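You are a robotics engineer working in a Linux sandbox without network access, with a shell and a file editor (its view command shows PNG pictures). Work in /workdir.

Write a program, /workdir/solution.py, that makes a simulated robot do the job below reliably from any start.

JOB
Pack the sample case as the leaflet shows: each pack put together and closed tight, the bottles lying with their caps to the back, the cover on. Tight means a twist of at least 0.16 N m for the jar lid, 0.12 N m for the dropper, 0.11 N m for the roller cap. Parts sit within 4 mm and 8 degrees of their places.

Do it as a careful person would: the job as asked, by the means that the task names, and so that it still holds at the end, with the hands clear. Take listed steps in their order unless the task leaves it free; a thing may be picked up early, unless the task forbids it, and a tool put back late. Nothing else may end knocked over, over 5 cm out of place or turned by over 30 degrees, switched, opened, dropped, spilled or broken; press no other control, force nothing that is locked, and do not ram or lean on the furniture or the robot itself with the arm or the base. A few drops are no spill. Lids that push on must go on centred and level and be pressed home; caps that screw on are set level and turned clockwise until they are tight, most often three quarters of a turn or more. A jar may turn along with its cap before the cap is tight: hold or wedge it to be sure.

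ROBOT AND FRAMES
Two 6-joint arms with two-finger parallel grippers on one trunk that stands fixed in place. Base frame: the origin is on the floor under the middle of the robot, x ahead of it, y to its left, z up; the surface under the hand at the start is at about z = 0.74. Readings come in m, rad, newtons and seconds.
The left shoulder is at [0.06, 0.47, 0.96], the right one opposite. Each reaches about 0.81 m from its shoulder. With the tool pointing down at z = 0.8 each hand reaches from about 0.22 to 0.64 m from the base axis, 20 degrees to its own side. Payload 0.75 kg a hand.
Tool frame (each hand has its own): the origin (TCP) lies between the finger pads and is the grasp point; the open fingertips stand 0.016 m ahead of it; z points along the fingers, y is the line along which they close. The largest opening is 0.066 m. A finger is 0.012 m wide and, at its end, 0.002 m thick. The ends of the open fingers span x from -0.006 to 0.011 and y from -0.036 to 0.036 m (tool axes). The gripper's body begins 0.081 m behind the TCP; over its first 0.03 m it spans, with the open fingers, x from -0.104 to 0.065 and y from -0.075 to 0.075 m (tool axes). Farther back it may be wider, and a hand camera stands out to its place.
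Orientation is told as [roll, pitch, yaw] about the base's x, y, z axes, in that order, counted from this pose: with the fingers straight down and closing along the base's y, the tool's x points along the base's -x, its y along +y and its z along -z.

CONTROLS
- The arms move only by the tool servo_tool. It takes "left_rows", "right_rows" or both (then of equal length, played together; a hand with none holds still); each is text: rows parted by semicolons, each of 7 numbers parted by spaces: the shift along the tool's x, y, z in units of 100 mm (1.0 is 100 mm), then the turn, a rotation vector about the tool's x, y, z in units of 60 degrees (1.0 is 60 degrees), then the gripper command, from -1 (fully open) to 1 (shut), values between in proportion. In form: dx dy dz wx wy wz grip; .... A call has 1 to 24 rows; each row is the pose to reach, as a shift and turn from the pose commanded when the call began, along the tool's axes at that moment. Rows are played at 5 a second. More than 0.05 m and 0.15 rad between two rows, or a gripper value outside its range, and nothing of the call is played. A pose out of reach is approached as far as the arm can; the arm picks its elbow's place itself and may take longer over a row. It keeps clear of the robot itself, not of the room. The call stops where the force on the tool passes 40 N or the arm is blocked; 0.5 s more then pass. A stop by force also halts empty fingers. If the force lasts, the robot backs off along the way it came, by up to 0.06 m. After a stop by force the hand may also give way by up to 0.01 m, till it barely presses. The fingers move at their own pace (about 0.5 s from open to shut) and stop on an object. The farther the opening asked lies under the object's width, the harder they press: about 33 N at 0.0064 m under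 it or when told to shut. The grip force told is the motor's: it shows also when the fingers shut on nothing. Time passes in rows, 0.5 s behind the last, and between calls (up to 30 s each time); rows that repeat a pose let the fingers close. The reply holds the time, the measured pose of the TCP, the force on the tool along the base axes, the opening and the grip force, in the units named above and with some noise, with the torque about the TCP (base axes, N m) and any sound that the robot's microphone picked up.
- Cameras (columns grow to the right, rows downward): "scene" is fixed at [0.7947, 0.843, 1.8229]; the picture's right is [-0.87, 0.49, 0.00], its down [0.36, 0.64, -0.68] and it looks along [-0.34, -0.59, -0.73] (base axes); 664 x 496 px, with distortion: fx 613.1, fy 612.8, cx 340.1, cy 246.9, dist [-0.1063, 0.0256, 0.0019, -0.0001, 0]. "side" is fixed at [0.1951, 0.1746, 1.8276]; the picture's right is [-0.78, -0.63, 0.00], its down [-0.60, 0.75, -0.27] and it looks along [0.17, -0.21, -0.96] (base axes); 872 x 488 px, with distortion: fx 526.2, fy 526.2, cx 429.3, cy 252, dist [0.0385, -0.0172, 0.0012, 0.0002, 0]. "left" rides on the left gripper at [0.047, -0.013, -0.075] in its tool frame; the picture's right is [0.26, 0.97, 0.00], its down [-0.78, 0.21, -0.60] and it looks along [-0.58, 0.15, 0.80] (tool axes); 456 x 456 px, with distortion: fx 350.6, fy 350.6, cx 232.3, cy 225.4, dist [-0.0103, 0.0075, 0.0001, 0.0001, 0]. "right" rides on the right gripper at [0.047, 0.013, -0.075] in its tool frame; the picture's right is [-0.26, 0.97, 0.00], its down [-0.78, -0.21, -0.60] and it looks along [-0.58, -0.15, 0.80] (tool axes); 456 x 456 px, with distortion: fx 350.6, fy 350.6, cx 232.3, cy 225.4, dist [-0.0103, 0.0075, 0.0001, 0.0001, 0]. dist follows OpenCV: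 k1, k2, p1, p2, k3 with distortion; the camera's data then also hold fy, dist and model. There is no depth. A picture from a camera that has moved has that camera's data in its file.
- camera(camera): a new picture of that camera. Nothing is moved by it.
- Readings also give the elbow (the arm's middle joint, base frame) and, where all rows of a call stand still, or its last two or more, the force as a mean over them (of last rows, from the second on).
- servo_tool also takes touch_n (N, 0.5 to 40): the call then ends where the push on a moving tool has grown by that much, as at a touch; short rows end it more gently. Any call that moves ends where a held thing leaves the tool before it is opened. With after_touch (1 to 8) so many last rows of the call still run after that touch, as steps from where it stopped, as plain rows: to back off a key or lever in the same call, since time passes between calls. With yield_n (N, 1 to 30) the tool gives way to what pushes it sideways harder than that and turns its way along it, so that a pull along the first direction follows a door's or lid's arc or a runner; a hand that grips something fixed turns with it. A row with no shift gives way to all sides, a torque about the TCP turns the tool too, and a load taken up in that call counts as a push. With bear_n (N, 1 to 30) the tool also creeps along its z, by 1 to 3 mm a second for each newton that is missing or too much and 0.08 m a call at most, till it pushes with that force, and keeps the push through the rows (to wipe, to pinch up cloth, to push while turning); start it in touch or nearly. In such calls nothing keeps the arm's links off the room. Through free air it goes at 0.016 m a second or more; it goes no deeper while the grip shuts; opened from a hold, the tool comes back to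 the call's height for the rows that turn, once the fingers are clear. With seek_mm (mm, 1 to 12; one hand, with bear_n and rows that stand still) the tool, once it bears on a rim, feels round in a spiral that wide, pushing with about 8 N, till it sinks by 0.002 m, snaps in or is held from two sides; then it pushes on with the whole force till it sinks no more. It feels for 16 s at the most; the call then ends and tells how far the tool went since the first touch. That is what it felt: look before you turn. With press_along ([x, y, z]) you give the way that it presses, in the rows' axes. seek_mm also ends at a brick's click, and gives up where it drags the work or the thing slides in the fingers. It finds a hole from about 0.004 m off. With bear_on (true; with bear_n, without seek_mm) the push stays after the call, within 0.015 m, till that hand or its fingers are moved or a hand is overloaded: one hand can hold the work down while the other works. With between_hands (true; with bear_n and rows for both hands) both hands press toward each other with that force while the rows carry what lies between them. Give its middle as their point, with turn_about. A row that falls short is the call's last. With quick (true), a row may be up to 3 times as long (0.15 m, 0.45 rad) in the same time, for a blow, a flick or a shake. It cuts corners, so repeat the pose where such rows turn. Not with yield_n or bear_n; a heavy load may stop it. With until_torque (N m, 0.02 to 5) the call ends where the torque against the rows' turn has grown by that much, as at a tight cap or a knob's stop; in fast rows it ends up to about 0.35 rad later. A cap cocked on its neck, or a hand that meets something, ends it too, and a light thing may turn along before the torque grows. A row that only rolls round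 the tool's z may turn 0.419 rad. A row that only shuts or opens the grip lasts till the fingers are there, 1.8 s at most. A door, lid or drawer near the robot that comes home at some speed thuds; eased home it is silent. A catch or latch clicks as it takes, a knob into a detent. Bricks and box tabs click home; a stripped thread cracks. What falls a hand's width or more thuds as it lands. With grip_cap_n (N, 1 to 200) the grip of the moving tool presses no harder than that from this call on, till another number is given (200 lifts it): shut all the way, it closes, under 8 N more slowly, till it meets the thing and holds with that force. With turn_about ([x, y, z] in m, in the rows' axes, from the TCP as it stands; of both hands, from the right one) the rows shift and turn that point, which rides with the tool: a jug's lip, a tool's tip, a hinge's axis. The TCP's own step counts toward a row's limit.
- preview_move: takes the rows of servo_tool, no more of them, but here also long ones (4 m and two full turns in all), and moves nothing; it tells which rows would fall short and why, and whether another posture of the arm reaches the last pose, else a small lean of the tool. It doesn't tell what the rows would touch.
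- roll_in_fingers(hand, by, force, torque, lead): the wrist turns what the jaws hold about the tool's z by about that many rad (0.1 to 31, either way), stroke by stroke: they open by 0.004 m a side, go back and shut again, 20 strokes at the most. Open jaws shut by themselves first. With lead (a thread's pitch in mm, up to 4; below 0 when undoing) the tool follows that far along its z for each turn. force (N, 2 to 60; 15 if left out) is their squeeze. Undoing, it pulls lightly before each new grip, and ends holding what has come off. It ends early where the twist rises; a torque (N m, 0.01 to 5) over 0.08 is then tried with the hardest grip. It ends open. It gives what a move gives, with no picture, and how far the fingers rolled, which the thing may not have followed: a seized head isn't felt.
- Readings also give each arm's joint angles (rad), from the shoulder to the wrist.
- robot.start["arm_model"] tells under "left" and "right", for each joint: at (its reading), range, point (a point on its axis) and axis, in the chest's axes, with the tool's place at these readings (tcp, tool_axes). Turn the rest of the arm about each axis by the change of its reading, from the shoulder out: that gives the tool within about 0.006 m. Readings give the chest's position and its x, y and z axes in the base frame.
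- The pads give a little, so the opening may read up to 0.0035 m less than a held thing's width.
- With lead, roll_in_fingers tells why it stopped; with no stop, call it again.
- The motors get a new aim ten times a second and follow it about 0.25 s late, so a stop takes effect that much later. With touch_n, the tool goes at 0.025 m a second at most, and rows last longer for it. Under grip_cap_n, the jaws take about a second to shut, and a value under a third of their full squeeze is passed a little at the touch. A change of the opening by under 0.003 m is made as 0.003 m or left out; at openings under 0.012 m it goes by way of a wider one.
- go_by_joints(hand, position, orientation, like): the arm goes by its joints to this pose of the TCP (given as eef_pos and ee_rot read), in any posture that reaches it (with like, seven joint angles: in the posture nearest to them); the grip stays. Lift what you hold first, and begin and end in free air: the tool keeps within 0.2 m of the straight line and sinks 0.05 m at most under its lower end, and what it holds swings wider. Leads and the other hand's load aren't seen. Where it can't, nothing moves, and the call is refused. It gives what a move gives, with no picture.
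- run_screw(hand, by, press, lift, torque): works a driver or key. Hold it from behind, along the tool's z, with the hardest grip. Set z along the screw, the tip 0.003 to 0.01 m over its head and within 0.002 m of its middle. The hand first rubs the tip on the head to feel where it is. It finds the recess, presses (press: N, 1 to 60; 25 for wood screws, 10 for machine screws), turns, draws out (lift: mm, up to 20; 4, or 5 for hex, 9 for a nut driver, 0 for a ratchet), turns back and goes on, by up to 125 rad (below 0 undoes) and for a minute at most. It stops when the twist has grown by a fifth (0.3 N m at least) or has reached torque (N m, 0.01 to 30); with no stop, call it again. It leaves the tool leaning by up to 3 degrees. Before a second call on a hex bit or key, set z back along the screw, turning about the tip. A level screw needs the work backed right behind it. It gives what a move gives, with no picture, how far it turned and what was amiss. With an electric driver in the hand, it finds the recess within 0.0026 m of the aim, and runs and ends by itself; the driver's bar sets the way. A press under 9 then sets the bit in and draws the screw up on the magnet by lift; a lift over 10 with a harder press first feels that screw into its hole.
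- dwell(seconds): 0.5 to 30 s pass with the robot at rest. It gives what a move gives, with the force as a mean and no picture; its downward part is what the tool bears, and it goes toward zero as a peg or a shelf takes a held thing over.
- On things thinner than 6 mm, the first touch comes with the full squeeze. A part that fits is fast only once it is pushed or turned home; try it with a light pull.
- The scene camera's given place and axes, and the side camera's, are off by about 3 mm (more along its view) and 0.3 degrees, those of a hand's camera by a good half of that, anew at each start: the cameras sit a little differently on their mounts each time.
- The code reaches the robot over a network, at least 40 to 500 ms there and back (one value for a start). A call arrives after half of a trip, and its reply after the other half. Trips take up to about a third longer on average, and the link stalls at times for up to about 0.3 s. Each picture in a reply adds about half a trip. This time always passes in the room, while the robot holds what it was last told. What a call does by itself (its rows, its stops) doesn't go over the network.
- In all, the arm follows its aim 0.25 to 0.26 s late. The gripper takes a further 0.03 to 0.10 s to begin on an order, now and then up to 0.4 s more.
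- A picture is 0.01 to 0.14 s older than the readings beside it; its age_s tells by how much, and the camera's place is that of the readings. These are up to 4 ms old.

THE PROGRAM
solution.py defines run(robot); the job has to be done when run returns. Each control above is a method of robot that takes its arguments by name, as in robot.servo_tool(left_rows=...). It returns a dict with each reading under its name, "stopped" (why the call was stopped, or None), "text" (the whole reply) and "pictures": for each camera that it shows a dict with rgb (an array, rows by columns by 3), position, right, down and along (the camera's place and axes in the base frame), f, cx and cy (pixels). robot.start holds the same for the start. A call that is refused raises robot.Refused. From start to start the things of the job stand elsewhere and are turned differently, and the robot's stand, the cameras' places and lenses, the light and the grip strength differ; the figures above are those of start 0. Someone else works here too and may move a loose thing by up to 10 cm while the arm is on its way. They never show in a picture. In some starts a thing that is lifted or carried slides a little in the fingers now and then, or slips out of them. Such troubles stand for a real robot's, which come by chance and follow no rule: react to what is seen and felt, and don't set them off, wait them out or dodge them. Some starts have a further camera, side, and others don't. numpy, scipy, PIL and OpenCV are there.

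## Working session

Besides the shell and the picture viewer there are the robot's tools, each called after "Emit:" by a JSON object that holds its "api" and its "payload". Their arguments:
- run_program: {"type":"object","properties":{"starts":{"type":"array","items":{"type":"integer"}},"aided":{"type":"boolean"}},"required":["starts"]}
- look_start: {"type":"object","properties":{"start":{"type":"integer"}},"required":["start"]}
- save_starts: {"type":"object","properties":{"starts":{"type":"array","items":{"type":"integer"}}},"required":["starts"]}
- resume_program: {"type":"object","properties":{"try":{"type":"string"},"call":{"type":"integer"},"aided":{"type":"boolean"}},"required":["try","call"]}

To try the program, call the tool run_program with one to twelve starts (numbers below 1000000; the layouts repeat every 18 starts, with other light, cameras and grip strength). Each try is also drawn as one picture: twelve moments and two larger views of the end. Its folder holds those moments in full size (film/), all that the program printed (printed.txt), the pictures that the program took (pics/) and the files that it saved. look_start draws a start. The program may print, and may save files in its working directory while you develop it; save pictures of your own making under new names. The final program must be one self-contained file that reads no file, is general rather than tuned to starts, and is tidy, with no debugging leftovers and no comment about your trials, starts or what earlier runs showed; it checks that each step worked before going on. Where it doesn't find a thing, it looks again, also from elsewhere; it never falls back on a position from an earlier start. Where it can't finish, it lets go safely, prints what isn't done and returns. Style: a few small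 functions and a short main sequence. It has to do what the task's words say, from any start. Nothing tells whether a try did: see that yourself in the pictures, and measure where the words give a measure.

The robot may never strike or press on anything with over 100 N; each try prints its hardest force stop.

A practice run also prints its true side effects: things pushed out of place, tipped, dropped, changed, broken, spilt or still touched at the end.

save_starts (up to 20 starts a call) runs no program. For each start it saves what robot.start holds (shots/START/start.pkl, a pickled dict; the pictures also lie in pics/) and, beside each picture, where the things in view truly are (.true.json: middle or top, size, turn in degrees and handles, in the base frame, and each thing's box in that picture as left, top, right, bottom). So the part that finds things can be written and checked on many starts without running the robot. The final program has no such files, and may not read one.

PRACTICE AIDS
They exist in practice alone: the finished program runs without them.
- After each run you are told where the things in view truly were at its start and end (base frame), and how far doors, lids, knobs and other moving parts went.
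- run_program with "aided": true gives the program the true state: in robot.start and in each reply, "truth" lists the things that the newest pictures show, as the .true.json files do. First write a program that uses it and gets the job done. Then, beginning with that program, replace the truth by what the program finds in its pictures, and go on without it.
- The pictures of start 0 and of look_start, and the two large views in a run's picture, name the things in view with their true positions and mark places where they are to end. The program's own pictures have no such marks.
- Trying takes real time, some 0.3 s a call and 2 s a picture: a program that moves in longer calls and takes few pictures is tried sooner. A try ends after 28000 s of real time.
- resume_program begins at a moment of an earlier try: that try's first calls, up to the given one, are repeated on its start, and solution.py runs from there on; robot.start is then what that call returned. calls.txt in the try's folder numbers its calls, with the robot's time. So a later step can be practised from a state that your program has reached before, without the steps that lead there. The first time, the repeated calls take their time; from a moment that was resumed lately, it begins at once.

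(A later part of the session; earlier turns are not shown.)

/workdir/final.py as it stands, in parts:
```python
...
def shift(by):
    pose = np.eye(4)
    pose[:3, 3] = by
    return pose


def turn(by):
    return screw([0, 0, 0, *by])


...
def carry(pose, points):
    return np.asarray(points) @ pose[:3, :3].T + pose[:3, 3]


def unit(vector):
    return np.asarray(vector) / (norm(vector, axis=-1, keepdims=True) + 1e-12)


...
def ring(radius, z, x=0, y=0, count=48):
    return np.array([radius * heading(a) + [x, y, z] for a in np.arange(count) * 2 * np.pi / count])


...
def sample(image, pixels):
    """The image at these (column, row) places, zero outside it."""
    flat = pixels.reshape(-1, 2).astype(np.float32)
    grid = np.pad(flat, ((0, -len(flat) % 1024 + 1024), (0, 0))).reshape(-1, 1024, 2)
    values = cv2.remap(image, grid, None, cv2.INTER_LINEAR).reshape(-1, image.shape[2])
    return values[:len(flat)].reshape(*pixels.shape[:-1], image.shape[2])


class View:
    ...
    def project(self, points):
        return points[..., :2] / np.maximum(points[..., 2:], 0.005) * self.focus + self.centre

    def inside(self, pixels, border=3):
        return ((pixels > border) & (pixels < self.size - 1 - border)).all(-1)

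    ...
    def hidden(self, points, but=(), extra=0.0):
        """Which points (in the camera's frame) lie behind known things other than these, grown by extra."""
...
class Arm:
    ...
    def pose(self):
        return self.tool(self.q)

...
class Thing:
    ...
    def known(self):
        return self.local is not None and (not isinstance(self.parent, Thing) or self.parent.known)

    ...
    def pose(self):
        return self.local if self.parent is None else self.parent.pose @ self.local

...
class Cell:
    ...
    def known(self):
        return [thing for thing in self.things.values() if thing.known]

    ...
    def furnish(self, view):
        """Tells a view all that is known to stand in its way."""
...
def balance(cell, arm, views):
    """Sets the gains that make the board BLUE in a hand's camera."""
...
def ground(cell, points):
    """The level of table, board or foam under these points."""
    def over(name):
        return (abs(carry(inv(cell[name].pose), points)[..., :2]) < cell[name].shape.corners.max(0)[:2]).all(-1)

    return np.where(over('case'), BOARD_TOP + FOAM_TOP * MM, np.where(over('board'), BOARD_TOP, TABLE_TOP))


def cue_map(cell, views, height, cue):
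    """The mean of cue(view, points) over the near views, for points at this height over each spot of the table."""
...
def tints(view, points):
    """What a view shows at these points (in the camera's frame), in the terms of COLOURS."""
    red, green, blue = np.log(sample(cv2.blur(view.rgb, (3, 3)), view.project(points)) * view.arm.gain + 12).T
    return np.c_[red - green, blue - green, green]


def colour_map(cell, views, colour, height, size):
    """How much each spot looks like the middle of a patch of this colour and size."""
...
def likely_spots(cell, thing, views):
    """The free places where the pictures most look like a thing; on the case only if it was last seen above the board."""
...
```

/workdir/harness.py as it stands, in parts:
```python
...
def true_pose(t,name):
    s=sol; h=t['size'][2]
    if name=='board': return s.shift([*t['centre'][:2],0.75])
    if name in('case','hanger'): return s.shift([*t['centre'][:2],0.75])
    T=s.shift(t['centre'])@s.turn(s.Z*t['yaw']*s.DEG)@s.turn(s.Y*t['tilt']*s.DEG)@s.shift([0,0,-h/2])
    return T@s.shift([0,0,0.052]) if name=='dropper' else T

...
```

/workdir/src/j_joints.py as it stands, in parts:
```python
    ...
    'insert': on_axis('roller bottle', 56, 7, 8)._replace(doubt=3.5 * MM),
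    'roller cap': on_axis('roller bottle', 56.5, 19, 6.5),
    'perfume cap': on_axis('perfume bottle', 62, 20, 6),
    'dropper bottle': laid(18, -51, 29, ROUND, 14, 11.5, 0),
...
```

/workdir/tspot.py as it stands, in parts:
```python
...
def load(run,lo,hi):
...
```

```bash
cd /workdir; cat tspot.py; cat harness.py | head -120; ls runs/059_start222 runs/059_start222/looks | head -40
```

```text
import harness as H,glob,pickle,sys,numpy as np,cv2
import sol
from sol import *
H.STATE['quiet']=1
def load(run,lo,hi):
    fs=[f for f in sorted(glob.glob(f'runs/{run}/looks/*.pkl')) if lo<=int(f[-8:-4])<=hi]
    cell=H.replay(fs[-1])[0]; views=[]
    for f in fs:
        c,v=H.replay(f)
        if v.arm is None: continue
        arm=cell.left if v.arm.name=='left' else cell.right
        v.hands={(cell.left if h.name=='left' else cell.right):x for h,x in v.hands.items()}; v.arm=arm; views.append(v)
    return cell,views
if __name__=='__main__':
    cell,views=load('055_start141',55,204); t=np.array([.485,-.5,.748])+[-.0056,-.0035,0]
    tiles=[]
    for v in views:
        cell.furnish(v); p=carry(inv(v.pose),t)[None]
        if v.inside(v.project(p),10)[0]:
            im=cv2.resize(cv2.getRectSubPix(v.rgb,(100,100),tuple(map(float,v.project(p)[0]))),None,fx=2.5,fy=2.5,interpolation=cv2.INTER_CUBIC)
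            cv2.putText(im,v.tag,(3,14),0,.5,(255,0,0),1); tiles.append(im); print(v.tag,norm(p).round(2),v.hidden(p),tints(v,p).round(2),tints(v,carry(inv(v.pose),t+[0.02,0,-.008])[None]).round(2))
    cv2.imwrite('view/a.png',np.hstack(tiles[:5])[...,::-1])
    sc=np.maximum(*(colour_map(cell,views,COLOURS['insert'],z,0.0075) for z in (.0075,.01)))
    spots=carry(cell['board'].pose,SPOTS.reshape(-1,3)); k=np.argsort(norm((spots-t)[:,:2],axis=1))[:9]; print(sc.ravel()[k].round(2),sc.max())
    print(likely_spots(cell,cell['insert'],views).round(3))
"""dev: loads the sources into one namespace, logs, checkpoints"""
import os
os.environ.setdefault('OPENBLAS_NUM_THREADS','1')
import sys,glob,pickle,time,types,traceback,json
import numpy as np,cv2
cv2.setNumThreads(1)
np.set_printoptions(suppress=True,linewidth=250)
sol=types.ModuleType('sol'); sys.modules['sol']=sol
STATE=dict(calls=0,t=0,log=None,pics=0,cell=None,t0=time.time())
def note(*a):
    line=f"[{STATE['calls']} {STATE['t']:.0f}s cpu{time.process_time():.0f}] "+' '.join(str(x.round(2).tolist() if isinstance(x,np.ndarray) else round(float(x),3) if isinstance(x,(float,np.floating)) else x) for x in a)
    if STATE['log']: STATE['log'].write(line+'\n'); STATE['log'].flush()
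    else: print(line)
sol.note=note; sol.H=sys.modules[__name__]
for f in sorted(glob.glob('/workdir/src/*.py')): exec(compile(open(f).read(),f,'exec'),sol.__dict__)
NAMES={'cream jar':'jar','inner cup':'cup','jar liner':'liner','jar lid':'lid','powder compact':'compact','case cover':'cover','roller insert':'insert','kitting board':'board','sample case':'case','dropper hanger':'hanger'}
class Spy:
    def __init__(s,robot): s.robot=robot; s.start=robot.start; s.Refused=robot.Refused; s.truth={}; s.take(robot.start); s.last=robot.start; s.picture=None
    def take(s,r):
        for t in r.get('truth',[]) or []:
            n=NAMES.get(t['name'],t['name']); old=s.truth.get(n)
            if 'pictures' in r and r['pictures'] or not old: s.truth[n]=dict(t,call=STATE['calls'])
    def __getattr__(s,name):
        def f(**kw):
            STATE['calls']+=1
            try: r=getattr(s.robot,name)(**kw)
            except s.Refused as e:
                STATE['calls']-=1; note('  REFUSED',name,str(e),{k:np.round(v,3).tolist() if isinstance(v,list) else v[:60] if isinstance(v,str) else v for k,v in kw.items()},[(s.last[h+'_joint angles'],s.last[h+'_eef_pos']) for h in('left','right') if kw.get('hand',h)==h]); raise
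            s.take(r); STATE['t']=r.get('time_s',STATE['t'])
            if 'time_s' in r:
                s.last=r
                extra=[l for l in r['text'].split('\n') if not l.startswith(('left_','right_','time_s','chest','truth','hardest press','stops so far','hardest force')) and 'joints allow' not in l]
                if extra: note('  said',name,extra,[r[h+'_joint angles'] for h in('left','right')] if r.get('stopped') else '')
            else: s.picture=r['pictures'][kw['camera']]; STATE['pics']+=1
            return r
        return f
def begin(robot):
    STATE['log']=open('log.txt','w'); return Spy(robot)
def save(cell,tag):
    robot=cell.robot
    if not isinstance(robot,Spy): return
    cell.robot=None
    pickle.dump((cell,STATE['calls']),open(f"cp_{STATE['calls']:04d}_{tag}.pkl",'wb')); cell.robot=robot; note('==',tag)
def restore(robot,path):
    cell,STATE['calls']=pickle.load(open(glob.glob('/workdir/runs/'+path)[0],'rb')); cell.robot=robot; cell.heard=''
    for a in cell.arms: a.read(robot.start)
    return cell
def check(cell,*things):
    robot=cell.robot
    if not isinstance(robot,Spy) or not robot.truth: return
    out=[]
    for th in things:
        t=robot.truth.get(th.name)
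        if t and th.known:
            d=(th.middle-t['centre'])*1000; tilt=sol.angle(th.pose[:3,2],sol.Z)/sol.DEG
            out.append(f"{th.name} d={d.round(1).tolist()} tilt {tilt:.0f}/{t['tilt']:.0f}"+(f" yaw {np.degrees(np.arctan2(*th.pose[1::-1,2])):.0f}/{t['yaw']:.0f}" if tilt>10 else '')+('' if t['call']>=STATE['calls']-8 else ' OLD'))
    note('    true?',*out)
def true_pose(t,name):
    s=sol; h=t['size'][2]
    if name=='board': return s.shift([*t['centre'][:2],0.75])
    if name in('case','hanger'): return s.shift([*t['centre'][:2],0.75])
    T=s.shift(t['centre'])@s.turn(s.Z*t['yaw']*s.DEG)@s.turn(s.Y*t['tilt']*s.DEG)@s.shift([0,0,-h/2])
    return T@s.shift([0,0,0.052]) if name=='dropper' else T

import copyreg
def _shape(key): return SH[key]
SH=dict(sol.SHAPES,LEAFLET=sol.TABLE,TABLE=sol.TABLE,UNKNOWN=sol.UNKNOWN,STAND=sol.STAND); KEY={id(v):k for k,v in SH.items()}
copyreg.pickle(sol.Shape,lambda s:(_shape,(KEY[id(s)],)) if id(s) in KEY else (object.__new__,(sol.Shape,),s.__dict__))
copyreg.pickle(sol.View,lambda v:(type(None),()))
_look=sol.Cell.look
def look(cell,arm=None):
    v=_look(cell,arm); robot=cell.robot
    if isinstance(robot,Spy):
        os.makedirs('looks',exist_ok=True); cell.robot=None; v.tag=f"{STATE['calls']:04d}"
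        pickle.dump((cell,arm,robot.picture,robot.truth),open(f"looks/{v.tag}.pkl",'wb')); cell.robot=robot
    return v
sol.Cell.look=look
class Fake:
    Refused=KeyError
    def __init__(s,p): s.p=p
    def dwell(s,**k): return {}
    def camera(s,camera): return {'pictures':{camera:s.p}}
def replay(path):
    cell,arm,p,truth=pickle.load(open(path,'rb')); cell.robot=Fake(p); v=_look(cell,arm); v.truth=truth; v.tag=os.path.basename(path)[:-4]; return cell,v
def overlay(cell,v,things,k=2,half=None,at=None):
    from devvis import draw
    cell.furnish(v); p=v.project(sol.carry(things[0].seen(v),things[0].shape.middle) if at is None else at)
    return draw(sol.__dict__,v,[(t.shape,t.seen(v),[t]) for t in things],k,None if half is None else (*p,half))
def show(cell,v,things,tag,k=2,half=110):
    cv2.imwrite(f"s_{STATE['calls']:04d}_{tag}.jpg",overlay(cell,v,things,k,half)[...,::-1])

def crash():
    t,e,tb=sys.exc_info(); note('CRASH',t.__name__,e,'|',' < '.join(f'{f.name}:{f.lineno}' for f in traceback.extract_tb(tb)[::-1]))
runs/059_start222:
calls.txt
cp_0113_surveyed.pkl
film
film.png
log.txt
looks
pics
printed.txt
s_0239_ends_roller_cap0.jpg
s_0239_ends_roller_cap1.jpg
solution.py

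runs/059_start222/looks:
0006.pkl
0010.pkl
0013.pkl
0016.pkl
0021.pkl
0028.pkl
0031.pkl
0034.pkl
0037.pkl
0041.pkl
0044.pkl
0047.pkl
0050.pkl
0053.pkl
0057.pkl
0060.pkl
0063.pkl
0066.pkl
0069.pkl
0072.pkl
0075.pkl
0078.pkl
0081.pkl
0084.pkl
0087.pkl
0092.pkl
```

```bash
cd /workdir; cat > tspot2.py <<'EOF'
from tspot import *
rows=[]
for run,lo,hi,t in (('059_start222',7,113,np.array([0.354,-0.275,0.757])+[-.0025,-.003,0]),('059_start238',7,114,np.array([0.549,-0.389,0.757])+[-.002,-.001,0])):
    cell,views=load(run,lo,hi)
    for arm in cell.arms: balance(cell,arm,[v for v in views if v.arm is arm])
    tiles=[]
    for v in views:
        cell.furnish(v); p=carry(inv(v.pose),t)[None]
        if v.inside(v.project(p),10)[0]:
            im=cv2.resize(cv2.getRectSubPix(v.rgb,(80,80),tuple(map(float,v.project(p)[0]))),None,fx=3,fy=3,interpolation=cv2.INTER_CUBIC)
            cv2.putText(im,v.tag,(3,14),0,.5,(255,0,0),1); tiles.append(im); print(v.tag,norm(p).round(2),v.hidden(p),tints(v,p).round(2),tints(v,carry(inv(v.pose),t+[0.02,0,-.008])[None]).round(2))
    tiles=(tiles+[0*tiles[0]]*5)[:5]; rows.append(np.hstack(tiles))
    sc=np.maximum(*(colour_map(cell,views,COLOURS['insert'],z,0.0075) for z in (.0075,.01)))
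    spots=carry(cell['board'].pose,SPOTS.reshape(-1,3)); k=np.argsort(norm((spots-t)[:,:2],axis=1))[:9]; print(sc.ravel()[k].round(2),sc.max())
    print(likely_spots(cell,cell['insert'],views).round(3))
cv2.imwrite('view/a.png',np.vstack(rows)[...,::-1])
EOF
python3 tspot2.py
```

```text
0016 0.61 [False] [[-0.27  0.19  4.81]] [[-0.29  0.19  4.8 ]]
0034 0.6 [False] [[-0.26  0.18  4.92]] [[-0.29  0.19  4.9 ]]
0066 0.36 [False] [[-0.02  0.03  5.19]] [[-0.26  0.17  4.8 ]]
0072 0.35 [False] [[-0.02  0.02  5.46]] [[-0.24  0.19  4.82]]
0075 0.31 [False] [[-0.   -0.01  5.2 ]] [[-0.22  0.2   4.29]]
0078 0.28 [False] [[-0.02  0.02  5.47]] [[-0.24  0.24  4.4 ]]
[0.17 0.12 0.13 0.13 0.11 0.1  0.13 0.02 0.1 ] 0.27263114873726274
[[ 0.719  0.117  0.75 ]
 [ 0.729 -0.063  0.75 ]
 [ 0.714  0.147  0.75 ]
 [ 0.339  0.268  0.75 ]]
0016 0.71 [False] [[ 0.01 -0.18  5.12]] [[ 0.03 -0.17  5.08]]
0067 0.28 [ True] [[-0.   -0.01  3.53]] [[-0.23  0.2   4.38]]
0070 0.3 [False] [[-0.01  0.01  5.47]] [[-0.27  0.19  4.76]]
0073 0.32 [False] [[-0.03  0.01  5.56]] [[-0.29  0.2   4.71]]
0076 0.41 [False] [[-0.02  0.02  5.31]] [[-0.28  0.2   4.64]]
[0.17 0.19 0.1  0.16 0.12 0.17 0.14 0.09 0.11] 0.1970929532800205
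[[ 0.714 -0.07   0.75 ]
 [ 0.543 -0.39   0.75 ]
 [ 0.709  0.015  0.75 ]
 [ 0.45   0.455  0.75 ]]
```

View /workdir/view/a.png

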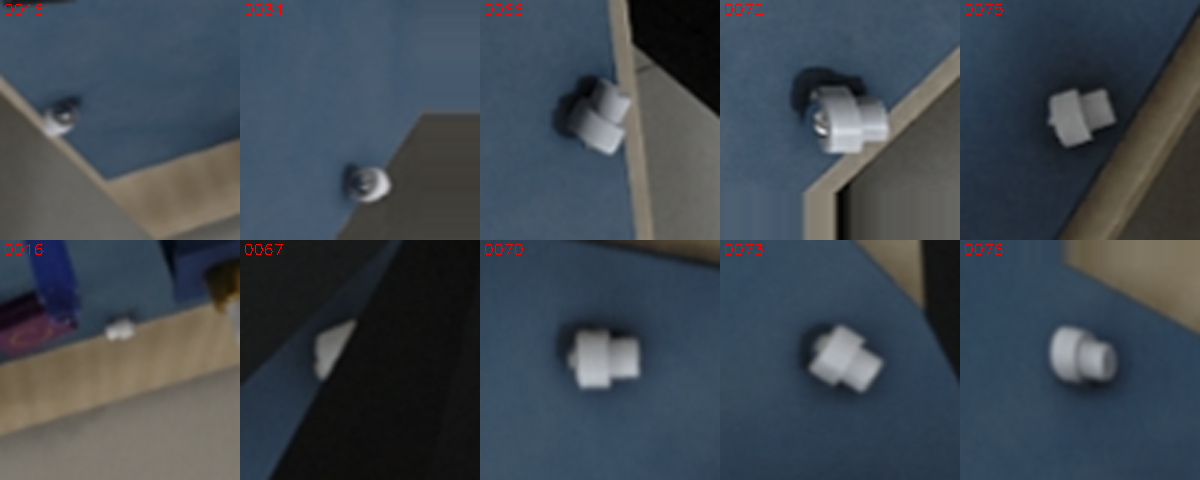

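```bash
cd /workdir; cat > tspot3.py <<'EOF'
from tspot import *
rows=[]
for run,lo,hi in (('059_start222',7,113),('059_start238',7,114)):
    cell,views=load(run,lo,hi)
    for arm in cell.arms: balance(cell,arm,[v for v in views if v.arm is arm])
    for v in views: cell.furnish(v)
    print([ (t.name,t.pose[:3,3].round(3).tolist(),np.ptp(t.shape.corners,axis=0).round(3).tolist()) for t in cell.known()],[a.gain.round(2) for a in cell.arms])
    rgb=np.stack([cue_map(cell,views,0.0075,lambda v,p,k=k:sample(v.rgb,v.project(p))[:,k]*v.arm.gain[k]) for k in range(3)],-1)
    sc=np.maximum(*(colour_map(cell,views,COLOURS['insert'],z,0.0075) for z in (.0075,.01)))
    rows+=[np.clip(rgb,0,255),np.clip(np.repeat(sc[...,None],3,2)*900,0,255)]
im=np.vstack([r[::-1,::-1] for r in rows]).astype(np.uint8)
cv2.imwrite('view/a.png',cv2.resize(im,None,fx=3.5,fy=3.5,interpolation=cv2.INTER_NEAREST)[...,::-1])
EOF
python3 tspot3.py; grep -n "leaflet\|LEAFLET\|STAND" src/*.py | cut -c1-200
```

```text
[('case', [0.544, 0.018, 0.75], [0.158, 0.254, 0.026]), ('board', [0.499, 0.017, 0.75], [0.32, 0.88, 0.01]), ('leaflet', [0.726, 0.044, 0.75], [0.191, 0.42, 0.269])] [array([1.33, 1.4 , 1.4 ]), array([1.33, 1.33, 1.32])]
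[('case', [0.544, 0.02, 0.75], [0.158, 0.254, 0.026]), ('board', [0.499, 0.02, 0.75], [0.32, 0.88, 0.01]), ('leaflet', [0.709, 0.112, 0.75], [0.191, 0.42, 0.269])] [array([1.29, 1.44, 1.52]), array([1.38, 1.38, 1.36])]
src/a_geom.py:1:"""Packs the sample case as its leaflet shows, with two arms and their hand cameras.
src/e_things.py:18:    'leaflet': Shape(np.vstack([rectangle(2, 420, -2), rectangle(2, 420, 259, x=150)]), block(182, 418, -10, -7, x=99), step=8),
src/e_things.py:38:STAND = Shape(block(430, 1210, 760, 835, x=-30), *(np.vstack([ring(radius, z, 60, y, 12) for z in (835, top)])
src/f_cell.py:37:        return [thing for thing in self.known() if thing.parent is None and thing.name not in ('board', 'leaflet')]
src/f_cell.py:86:        things += [(STAND, np.eye(4)), *self.room] + ([(TABLE, self['board'].pose)] if self['board'].known else [])
src/k_find.py:27:    """Finds the board, the case and the leaflet with the scene camera, swinging the arms out of its way if need be."""
src/k_find.py:28:    board, case, leaflet = cell['board'], cell['case'], cell['leaflet']
src/k_find.py:35:                and (leaflet.known or sweep(cell, view, leaflet, board.pose @ shift(X * 0.25), 0.18, 15 * DEG))):
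```

View /workdir/view/a.png

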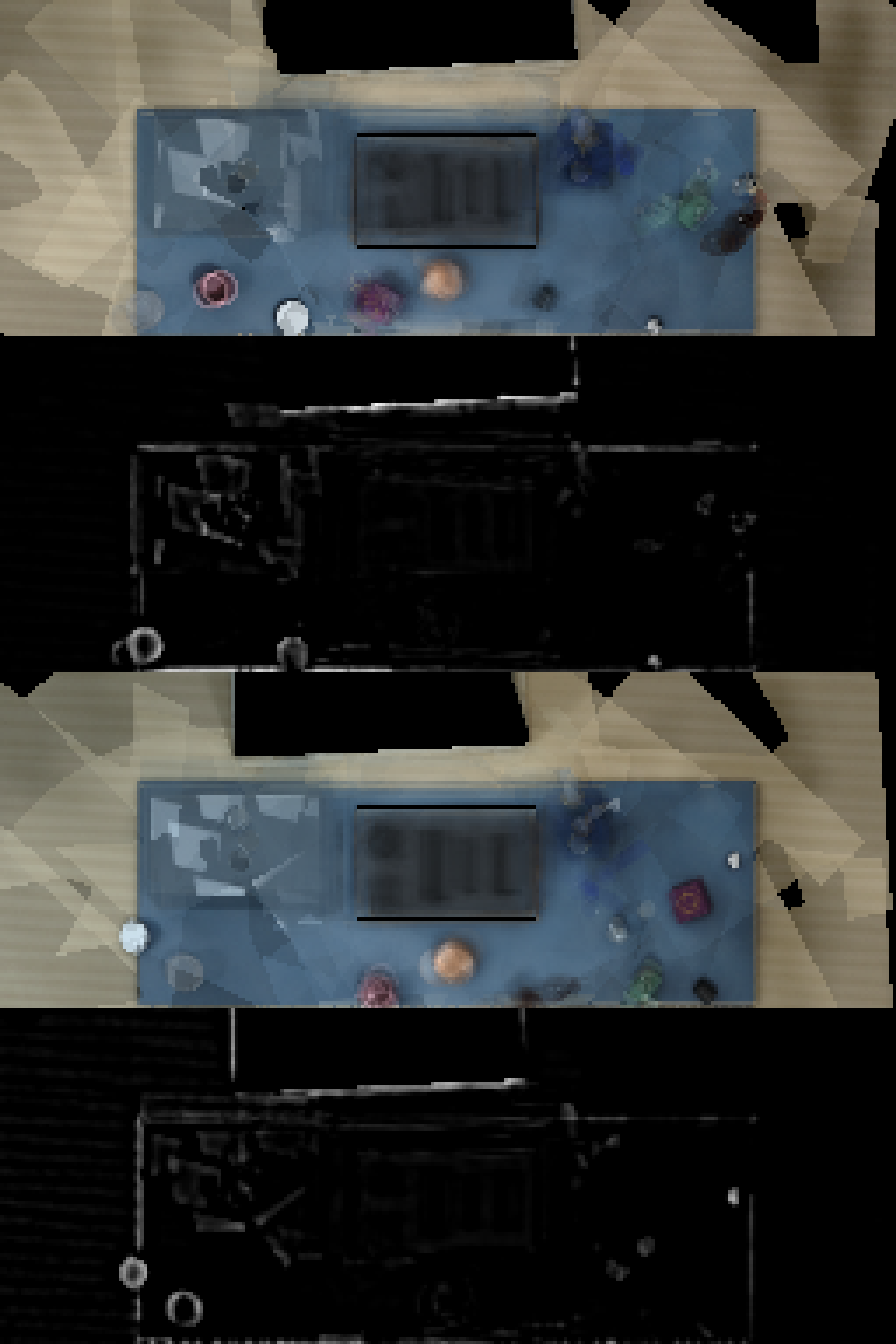

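```bash
cd /workdir; ls -d runs/*/looks | wc -l; ls -d runs/*/cp_*surveyed.pkl | wc -l; df -h /workdir | tail -1; grep -n "class View" -A75 src/c_vision.py | cut -c1-170; grep -n "def furnish" -A22 src/f_cell.py
```

```text
112
58
/dev/vda        252G   13G   69G  17% /
13:class View:
14-    """An undistorted picture with its edges, and the pose that its camera was said to have."""
15-
16-    def __init__(self, picture):
17-        self.focus = np.array([picture['f'], picture.get('fy', picture['f'])])
18-        self.centre = np.array([picture['cx'], picture['cy']])
19-        matrix = np.r_[np.c_[np.diag(self.focus), self.centre], [Z]]
20-        self.size = np.array(picture['rgb'].shape[1::-1])
21-        maps = cv2.initUndistortRectifyMap(matrix, np.array(picture.get('dist', np.zeros(5)), float), None, matrix,
22-                                           tuple(map(int, self.size)), cv2.CV_32FC1)
23-        self.rgb = cv2.remap(np.uint8(picture['rgb']), *maps, cv2.INTER_CUBIC, borderMode=cv2.BORDER_REPLICATE)
24-        self.told = frame(picture['position'], picture['along'], picture['down'])
25-        self.pose = self.told
26-        self.blockers = []
27-
28-    @lru_cache(8)
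29-    def tensor(self):
30-        """The products of the colour gradients at each pixel, and the level under which they are faint."""
31-        rgb = cv2.GaussianBlur(np.float32(self.rgb), (0, 0), 0.7)
32-        across, down = (cv2.Scharr(rgb, -1, *order, scale=1 / 32) for order in ((1, 0), (0, 1)))
33-        xx, xy, yy = (across * across).sum(2), (across * down).sum(2), (down * down).sum(2)
34-        grain = float(np.percentile((xx + yy)[::3, ::3], 30)) ** 0.5
35-        return np.dstack([xx, xy, yy, (0.5 + grain + 0.006 * cv2.blur(rgb.mean(2), (9, 9))) ** 2])
36-
37-    @lru_cache(40)
38-    def flow(self, blur):
39-        """How clearly there is an edge at each pixel, in thousandths, as a vector at twice the angle of its normal."""
40-        xx, xy, yy, faint = np.moveaxis(self.tensor(), -1, 0)
41-        return np.int16(1000 * cv2.GaussianBlur(np.dstack([xx - yy, 2 * xy]) / (xx + yy + faint)[..., None], (0, 0), blur))
42-
43-    def project(self, points):
44-        return points[..., :2] / np.maximum(points[..., 2:], 0.005) * self.focus + self.centre
45-
46-    def inside(self, pixels, border=3):
47-        return ((pixels > border) & (pixels < self.size - 1 - border)).all(-1)
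48-
49-    def normals(self, points, tangents):
50-        """The directions in the picture across edges that are given in the camera's frame."""
51-        along = tangents[..., :2] * points[..., 2:] - points[..., :2] * tangents[..., 2:]
52-        return unit(along[..., ::-1] * [1, -1])
53-
54-    def hidden(self, points, but=(), extra=0.0):
55-        """Which points (in the camera's frame) lie behind known things other than these, grown by extra."""
56-        hidden = np.zeros(len(points), bool)
57-        for owner, shape, pose, margin in self.blockers if len(points) else ():
58-            middle = carry(pose, shape.middle)
59-            share = np.clip(points @ middle / (points ** 2).sum(1), 0, 1)
60-            near = norm(points * share[:, None] - middle, axis=1) < shape.radius + 0.005
61-            if owner not in but and near.any():
62-                back = inv(pose)
63-                hidden[near] |= shape.hides(carry(back, points[near]), back[:3, 3], margin + extra)
64-        return hidden
65-
66-    def outline(self, shape, pose, but=(), creases=True):
67-        """The edge points and tangents of a shape at this pose (in the camera's frame) that are in sight."""
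68-        points, tangents = shape.outline(inv(pose)[:3, 3], creases)
69-        seen = carry(pose, points)
70-        keep = np.unique((self.project(seen) / 3).round() @ [1, 1j], return_index=True)[1]
71-        keep = np.sort(keep[self.inside(self.project(seen[keep])) & (seen[keep, 2] > 0.02)])
72-        keep = keep[~self.hidden(seen[keep], but)]
73-        return points[keep], tangents[keep]
74-
75-    def agreement(self, outline, poses, blur):
76-        """For each pose, the sum over the outline of how clearly the picture has an edge along it (0 to 1 each)."""
77-        points = outline[0] @ np.swapaxes(poses[..., :3, :3], -1, -2) + poses[..., None, :3, 3]
78-        first = poses.reshape(-1, 4, 4)[poses.size // 32]
79-        u, v = self.normals(carry(first, outline[0]), outline[1] @ first[:3, :3].T).T
80-        return np.tensordot(sample(self.flow(blur), self.project(points)), np.c_[u * u - v * v, 2 * u * v] / 1000)
81-
82-    def edges(self, outline, pose, reach):
83-        """How far (pixels) the picture's edges lie off the outline, their weights, the rates by a step of pose,
84-        and how many points match, less those that do so only because they all run one way."""
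85-        points = carry(pose, outline[0])
86-        normals = self.normals(points, outline[1] @ pose[:3, :3].T)
87-        steps = np.arange(-np.ceil(reach) - 1, np.ceil(reach) + 2)
88-        across = self.project(points)[:, None] + steps[:, None] * normals[:, None]
70:    def furnish(self, view):
71-        """Tells a view all that is known to stand in its way."""
72-        view.blockers = [(thing, thing.shape, thing.seen(view), 0.5 * MM) for thing in self.known()
73-                         if not thing.shape.clear and thing.name != 'board']
74-        for hand, (pose, opening) in view.hands.items():
75-            tool, margin = (inv(hand.mount), 0.7 * MM) if hand is view.arm else (inv(view.pose) @ pose, 2 * MM)
76-            view.blockers += [((hand, k), shape, tool @ at, margin) for k, (shape, at) in enumerate(hand.pieces(opening))]
77-            view.blockers += [] if hand is view.arm else [(hand, PALM, tool, margin)]
78-
79-    def load(self, arm):
80-        """Points (tool frame) on all that a hand carries."""
81-        back = inv(arm.pose)
82-        return np.vstack([np.zeros((0, 3))] + [carry(back @ thing.pose, thing.shape.skin) for thing in self.pack(arm)])
83-
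84-    def obstacles(self, arm, but=()):
85-        things = [(thing.shape, thing.pose) for thing in self.known() if thing.root is not arm and thing not in but]
86-        things += [(STAND, np.eye(4)), *self.room] + ([(TABLE, self['board'].pose)] if self['board'].known else [])
87-        return [(shape, carry(pose, shape.middle), inv(pose)) for shape, pose in things]
88-
89-    def clearance(self, arm, path, opening=None, load=None, but=(), obstacles=None):
90-        """How far the arm and its load stay from everything else on this path, up to 40 mm."""
91-        load = self.load(arm) if load is None else load
92-        balls = np.vstack([arm.balls(q, opening, load) for q in path])
```

```bash
cd /workdir; cat > tmaps.py <<'EOF'
from tspot import *
import os
os.makedirs('maps',exist_ok=True)
runs=[f for f in sorted(glob.glob('runs/*/cp_*surveyed.pkl')) if f[5:8]>='054']
for f in runs[int(sys.argv[1])::2]:
    run=f.split('/')[1]; hi=int(f.split('cp_')[1][:4])
    try: cell,views=load(run,7,hi)
    except Exception as e: print(run,e); continue
    truth=dict(views[0].truth); 
    for v in views:
        for k,t in v.truth.items(): truth.setdefault(k,t)
    if 'board' not in truth: print(run,'no truth'); continue
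    for arm in cell.arms: balance(cell,arm,[v for v in views if v.arm is arm])
    bias=shift((cell['board'].pose[:3,3]-truth['board']['centre'])*[1,1,0])
    out={}
    for name in SEARCH_ORDER:
        th=cell[name]
        if name not in truth: continue
        pose=bias@H.true_pose(truth[name],name)
        if name in('hanger','case'): pose=pose@turn(Z*0)
        if name in COLOURS:
            for v in views: cell.furnish(v)
            low,size,high=np.sort(np.ptp(th.shape.corners,axis=0))/2
            per=[]
            for z in (low,high):
                spots=carry(cell['board'].pose,SPOTS.reshape(-1,3)); g=ground(cell,spots); spots[:,2]=g+z; L=[]
                for view in views:
                    points=carry(inv(view.pose),spots)
                    near=np.flatnonzero(view.inside(view.project(points),8)&(norm(points,axis=1)<0.5)&(unit(view.pose[:3,3]-spots)[:,2]>0.55))
                    near=near[~view.hidden(points[near],extra=2*MM)]
                    if len(near): L.append((near.astype(np.int32),tints(view,points[near]).astype(np.float16)))
                per.append(L)
            mask=np.ones(SPOTS.shape[:2],np.float32)
            for other in cell.known():
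                if other.name!='board':
                    corners=(carry(inv(cell['board'].pose)@other.pose,other.shape.corners)-SPOTS[0,0])/0.005
                    cv2.fillConvexPoly(mask,cv2.convexHull(np.int32(corners[:,[1,0]].round())),0)
            out[name]=dict(per=per,mask=mask,table=g==TABLE_TOP,dims=(low,size,high),true=carry(inv(cell['board'].pose),carry(pose,th.shape.middle)),tilt=truth[name]['tilt'])
        th.put(pose)
        if name=='hanger': cell['dropper'].parent,cell['dropper'].local=cell['hanger'],HANGING
    pickle.dump(out,open(f'maps/{run}.pkl','wb'))
EOF
(timeout 560 python3 tmaps.py 0 > m0.txt 2>&1 &  timeout 560 python3 tmaps.py 1 > m1.txt 2>&1; wait); cat m0.txt m1.txt | tail; ls maps | wc -l; du -sh maps
```

```text
44
1.1G	maps
```

```bash
cd /workdir; cat > tmaps2.py <<'EOF'
from tspot import *
from collections import defaultdict
FLAT=SPOTS.reshape(-1,3)
def alike(d,k,colour,base=0.05,bright=0.45):
    spread=np.array([base+0.2*norm(np.subtract(colour[:2],GREY))]*2+[bright]); sums,counts=np.zeros((2,len(FLAT)))
    for near,t in d['per'][k]:
        off=t.astype(float)-colour; glow=np.outer(d['table'][near],WOOD_GLOW)
        sums[near]+=np.exp(-0.5*np.minimum(norm(off/spread,axis=1),norm((off-glow)/spread,axis=1))**2); counts[near]+=1
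    return (sums/(counts+0.5)).reshape(SPOTS.shape[:2])
def dog(a,d):
    size=d['dims'][1]; return cv2.GaussianBlur(a,(0,0),size/0.01)-cv2.GaussianBlur(a,(0,0),size/0.004)
def blob(a,d,far=1.0,add=0.01,w=1):
    low,size,high=d['dims']; b=cv2.GaussianBlur(a,(0,0),size/0.01); r=(far*high+add)/0.005
    sh=lambda v: cv2.warpAffine(b,np.c_[np.eye(2),v],b.shape[::-1],borderMode=cv2.BORDER_REPLICATE)
    return b-w*np.max([(sh(v[:2])+sh(-v[:2]))/2 for v in ring(r,0,count=24)[:12]],0)
def rank(scores,d):
    scores=scores*d['mask']; top=scores.max(); best=0
    for k in range(12):
        spot=FLAT[scores.argmax()]; v=scores.max(); scores[norm(SPOTS-spot,axis=2)<0.03]=0
        if norm((spot-d['true'])[:2])<0.012+0.5*d['dims'][2]:
            nxt=scores.max() if k==0 else top
            return k,v/max(nxt,1e-3),v/top
    return 12,0,0
def bench(variants,names=None):
    res=defaultdict(list); runs=[]
    for f in sorted(glob.glob('maps/*.pkl')):
        D=pickle.load(open(f,'rb'))
        for name,d in D.items():
            if names and name not in names: continue
            cache={}
            for vn,(col,kw,filt) in variants.items():
                colour=np.array(COLOURS[name])+col
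                key=(tuple(colour),tuple(kw.items()))
                if key not in cache: cache[key]=[alike(d,k,colour,**kw) for k in (0,1)]
                res[name,vn].append((*rank(np.maximum(*(filt(a,d) for a in cache[key])),d),f[5:-4]))
    for (name,vn),r in sorted(res.items()):
        k=np.array([x[0] for x in r]); m=np.array([x[1] for x in r])
        print(f'{name:15}{vn:10} first {np.sum(k==0):2} top4 {np.sum(k<4):2}/{len(k)} margin p10 {np.percentile(m,10):.2f} p50 {np.median(m):.2f}',[(x[3][-3:],x[0]) for x in r if x[0]>=3 or x[2]<0.35][:8])
if __name__=='__main__':
    T=defaultdict(list)
    for f in sorted(glob.glob('maps/*.pkl')):
        D=pickle.load(open(f,'rb'))
        for name in ('insert','liner','perfume cap','jar','roller cap'):
            d=D.get(name)
            if d:
                k=norm((FLAT-d['true'])[:,:2],axis=1).argmin(); t=[t[near==k][0] for near,t in d['per'][0] if k in near]
                if t and not d['table'][k]: T[name].append(np.median(np.array(t,float),0))
    for n,t in T.items(): print(n,COLOURS[n],np.percentile(t,[5,25,50,75,95],axis=0).round(2).tolist())
    z=np.zeros(3)
    bench({'dog':(z,{},dog),'blob':(z,{},blob),'blob.07':(z,dict(base=0.07),blob)},['insert','perfume cap','roller cap','liner'])
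EOF
timeout 570 python3 tmaps2.py
```

```text
insert (-0.08, 0.05, 5.25) [[-0.24, 0.01, 4.78], [-0.12, 0.03, 5.0], [-0.1, 0.05, 5.28], [-0.08, 0.07, 5.41], [-0.03, 0.17, 5.48]]
liner (-0.09, 0.05, 5.53) [[-0.15, 0.02, 5.2], [-0.12, 0.04, 5.53], [-0.11, 0.06, 5.56], [-0.09, 0.07, 5.61], [-0.05, 0.1, 5.64]]
perfume cap (-0.06, 0, 5.1) [[-0.28, -0.07, 4.19], [-0.15, -0.03, 4.74], [-0.09, 0.01, 4.82], [-0.06, 0.07, 4.93], [-0.03, 0.18, 5.09]]
jar (-0.08, 0.04, 5.05) [[-0.17, 0.08, 4.91], [-0.15, 0.09, 4.94], [-0.14, 0.1, 4.99], [-0.13, 0.12, 5.03], [-0.1, 0.13, 5.11]]
roller cap (-0.07, 0.04, 3.79) [[-0.11, 0.0, 3.56], [-0.09, 0.01, 3.73], [-0.06, 0.03, 3.87], [-0.05, 0.04, 4.04], [-0.03, 0.06, 4.45]]
insert         blob       first 35 top4 39/44 margin p10 0.67 p50 1.54 [('129', 12), ('133', 12), ('201', 6), ('205', 6), ('222', 6)]
insert         blob.07    first 36 top4 39/44 margin p10 0.63 p50 1.52 [('129', 12), ('133', 12), ('201', 4), ('203', 5), ('205', 8)]
insert         dog        first 33 top4 35/44 margin p10 0.15 p50 1.38 [('129', 12), ('133', 12), ('201', 12), ('203', 11), ('205', 12), ('215', 3), ('219', 4), ('222', 12)]
liner          blob       first 41 top4 44/44 margin p10 1.03 p50 1.89 []
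liner          blob.07    first 44 top4 44/44 margin p10 1.14 p50 2.14 []
liner          dog        first 39 top4 41/44 margin p10 1.00 p50 1.71 [('218', 6), ('220', 6), ('230', 10)]
perfume cap    blob       first 31 top4 41/44 margin p10 0.80 p50 1.48 [('131', 4), ('202', 3), ('215', 8), ('222', 3), ('233', 4)]
perfume cap    blob.07    first 36 top4 42/44 margin p10 0.84 p50 1.47 [('202', 6), ('215', 10), ('233', 3)]
perfume cap    dog        first 14 top4 25/44 margin p10 0.00 p50 0.89 [('127', 4), ('131', 12), ('132', 7), ('135', 4), ('138', 12), ('139', 4), ('141', 7), ('201', 3)]
roller cap     blob       first 44 top4 44/44 margin p10 2.36 p50 4.16 []
roller cap     blob.07    first 44 top4 44/44 margin p10 2.17 p50 3.70 []
roller cap     dog        first 44 top4 44/44 margin p10 1.69 p50 2.82 []
```

```bash
cd /workdir; grep -H "found insert" runs/05[4-9]*/log.txt | awk -F'found insert' '{split($1,a,"/"); if(!(a[2] in s)){s[a[2]]=1; print a[2],$2}}' | cut -c1-90 | column -c 200
cat > tmaps3.py <<'EOF'
from tmaps2 import *
rows=[]
for run in sys.argv[2:]:
    d=pickle.load(open(glob.glob(f'maps/*start{run}.pkl')[0],'rb'))[sys.argv[1]]
    col=np.array(COLOURS[sys.argv[1]])
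    a=[alike(d,k,col,base=0.07) for k in (0,1)]
    b=np.maximum(*(blob(x,d) for x in a))*d['mask']
    k=norm((FLAT-d['true'])[:,:2],axis=1).argmin(); print(run,d['true'].round(3),d['tilt'],[t[near==k][0].round(2).tolist() for near,t in d['per'][0] if k in near],d['mask'].ravel()[k])
    im=np.dstack([np.clip(b*700,0,255),a[0]*255*d['mask'],80*(1-d['mask'])]).astype(np.uint8)
    im=cv2.resize(im,None,fx=3,fy=3,interpolation=cv2.INTER_NEAREST); i,j=np.unravel_index(k,b.shape); cv2.circle(im,(3*int(j)+1,3*int(i)+1),14,(255,255,255),1)
    rows.append(im[::-1,::-1])
cv2.imwrite('view/a.png',np.vstack([np.hstack(rows[i:i+2]) for i in range(0,len(rows),2)])[...,::-1])
EOF
python3 tmaps3.py insert 129 133 201 205 203 222
```

```text
129 [-0.094 -0.006  0.007] 90 [[-0.05999755859375, 0.029998779296875, 5.21875], [-0.260009765625, 0.1800537109375, 4.80078125], [-0.27001953125, 0.1800537109375, 4.80078125], [-0.260009765625, 0.1700439453125, 4.640625], [-0.22998046875, 0.1600341796875, 4.8515625], [-0.239990234375, 0.1600341796875, 4.78125], [-0.239990234375, 0.1600341796875, 4.78125], [-0.239990234375, 0.1600341796875, 4.96875], [-0.239990234375, 0.1500244140625, 4.9296875], [-0.219970703125, 0.1600341796875, 4.8203125], [-0.05999755859375, 0.040008544921875, 5.19921875], [-0.05999755859375, 0.01000213623046875, 5.28125], [-0.05999755859375, 0.040008544921875, 5.51953125]] 1.0
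133 [-0.023 -0.169  0.007] 90 [[-0.1300048828125, 0.0999755859375, 3.939453125], [-0.2900390625, 0.2099609375, 4.8984375], [-0.2900390625, 0.2099609375, 4.94921875], [-0.300048828125, 0.18994140625, 4.8203125], [-0.1300048828125, 0.09002685546875, 3.740234375], [-0.300048828125, 0.1600341796875, 3.939453125], [-0.09002685546875, 0.040008544921875, 5.48046875]] 1.0
201 [-0.094 -0.008  0.007] 90 [[-0.25, 0.1600341796875, 4.76953125], [-0.25, 0.219970703125, 4.1796875], [-0.239990234375, 0.1700439453125, 4.78125], [-0.219970703125, 0.1500244140625, 4.78125], [-0.22998046875, 0.1700439453125, 4.8515625], [-0.04998779296875, 0.0200042724609375, 5.4609375], [-0.25, 0.1600341796875, 4.7890625], [-0.2099609375, 0.1500244140625, 4.8515625], [-0.239990234375, 0.1600341796875, 4.8203125], [-0.25, 0.1600341796875, 4.7890625], [-0.18994140625, 0.1500244140625, 4.8203125], [-0.05999755859375, 0.029998779296875, 5.12109375], [-0.04998779296875, 0.0200042724609375, 5.33984375], [-0.05999755859375, 0.0200042724609375, 5.44140625]] 1.0
205 [-0.022 -0.169  0.007] 90 [[-0.1300048828125, 0.07000732421875, 4.30859375], [-0.280029296875, 0.199951171875, 4.8515625], [-0.280029296875, 0.18994140625, 4.76171875], [-0.280029296875, 0.199951171875, 4.80078125], [-0.31005859375, 0.18994140625, 4.69140625], [-0.2099609375, 0.2099609375, 4.1796875], [-0.0999755859375, 0.04998779296875, 5.51953125], [-0.0999755859375, 0.040008544921875, 5.48828125]] 1.0
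203 [-0.09  -0.117  0.007] 90 [[-0.27001953125, 0.1800537109375, 4.83984375], [-0.280029296875, 0.1800537109375, 4.8515625], [-0.280029296875, 0.1700439453125, 4.9609375], [-0.25, 0.18994140625, 4.80078125], [-0.239990234375, 0.1600341796875, 4.87890625], [-0.239990234375, 0.18994140625, 4.859375], [-0.300048828125, 0.199951171875, 4.58984375], [-0.239990234375, 0.1700439453125, 4.87890625], [-0.239990234375, 0.1800537109375, 4.859375], [-0.08001708984375, 0.04998779296875, 5.33984375], [-0.08001708984375, 0.04998779296875, 5.51953125], [-0.09002685546875, 0.040008544921875, 5.51171875], [-0.07000732421875, 0.040008544921875, 4.921875]] 1.0
222 [-0.148 -0.295  0.007] 90 [[-0.0200042724609375, 0.029998779296875, 5.28125], [-0.0200042724609375, 0.0200042724609375, 5.640625], [-0.01000213623046875, -0.01000213623046875, 5.03125], [-0.0200042724609375, 0.029998779296875, 5.28125]] 1.0bash: column: command not found
```

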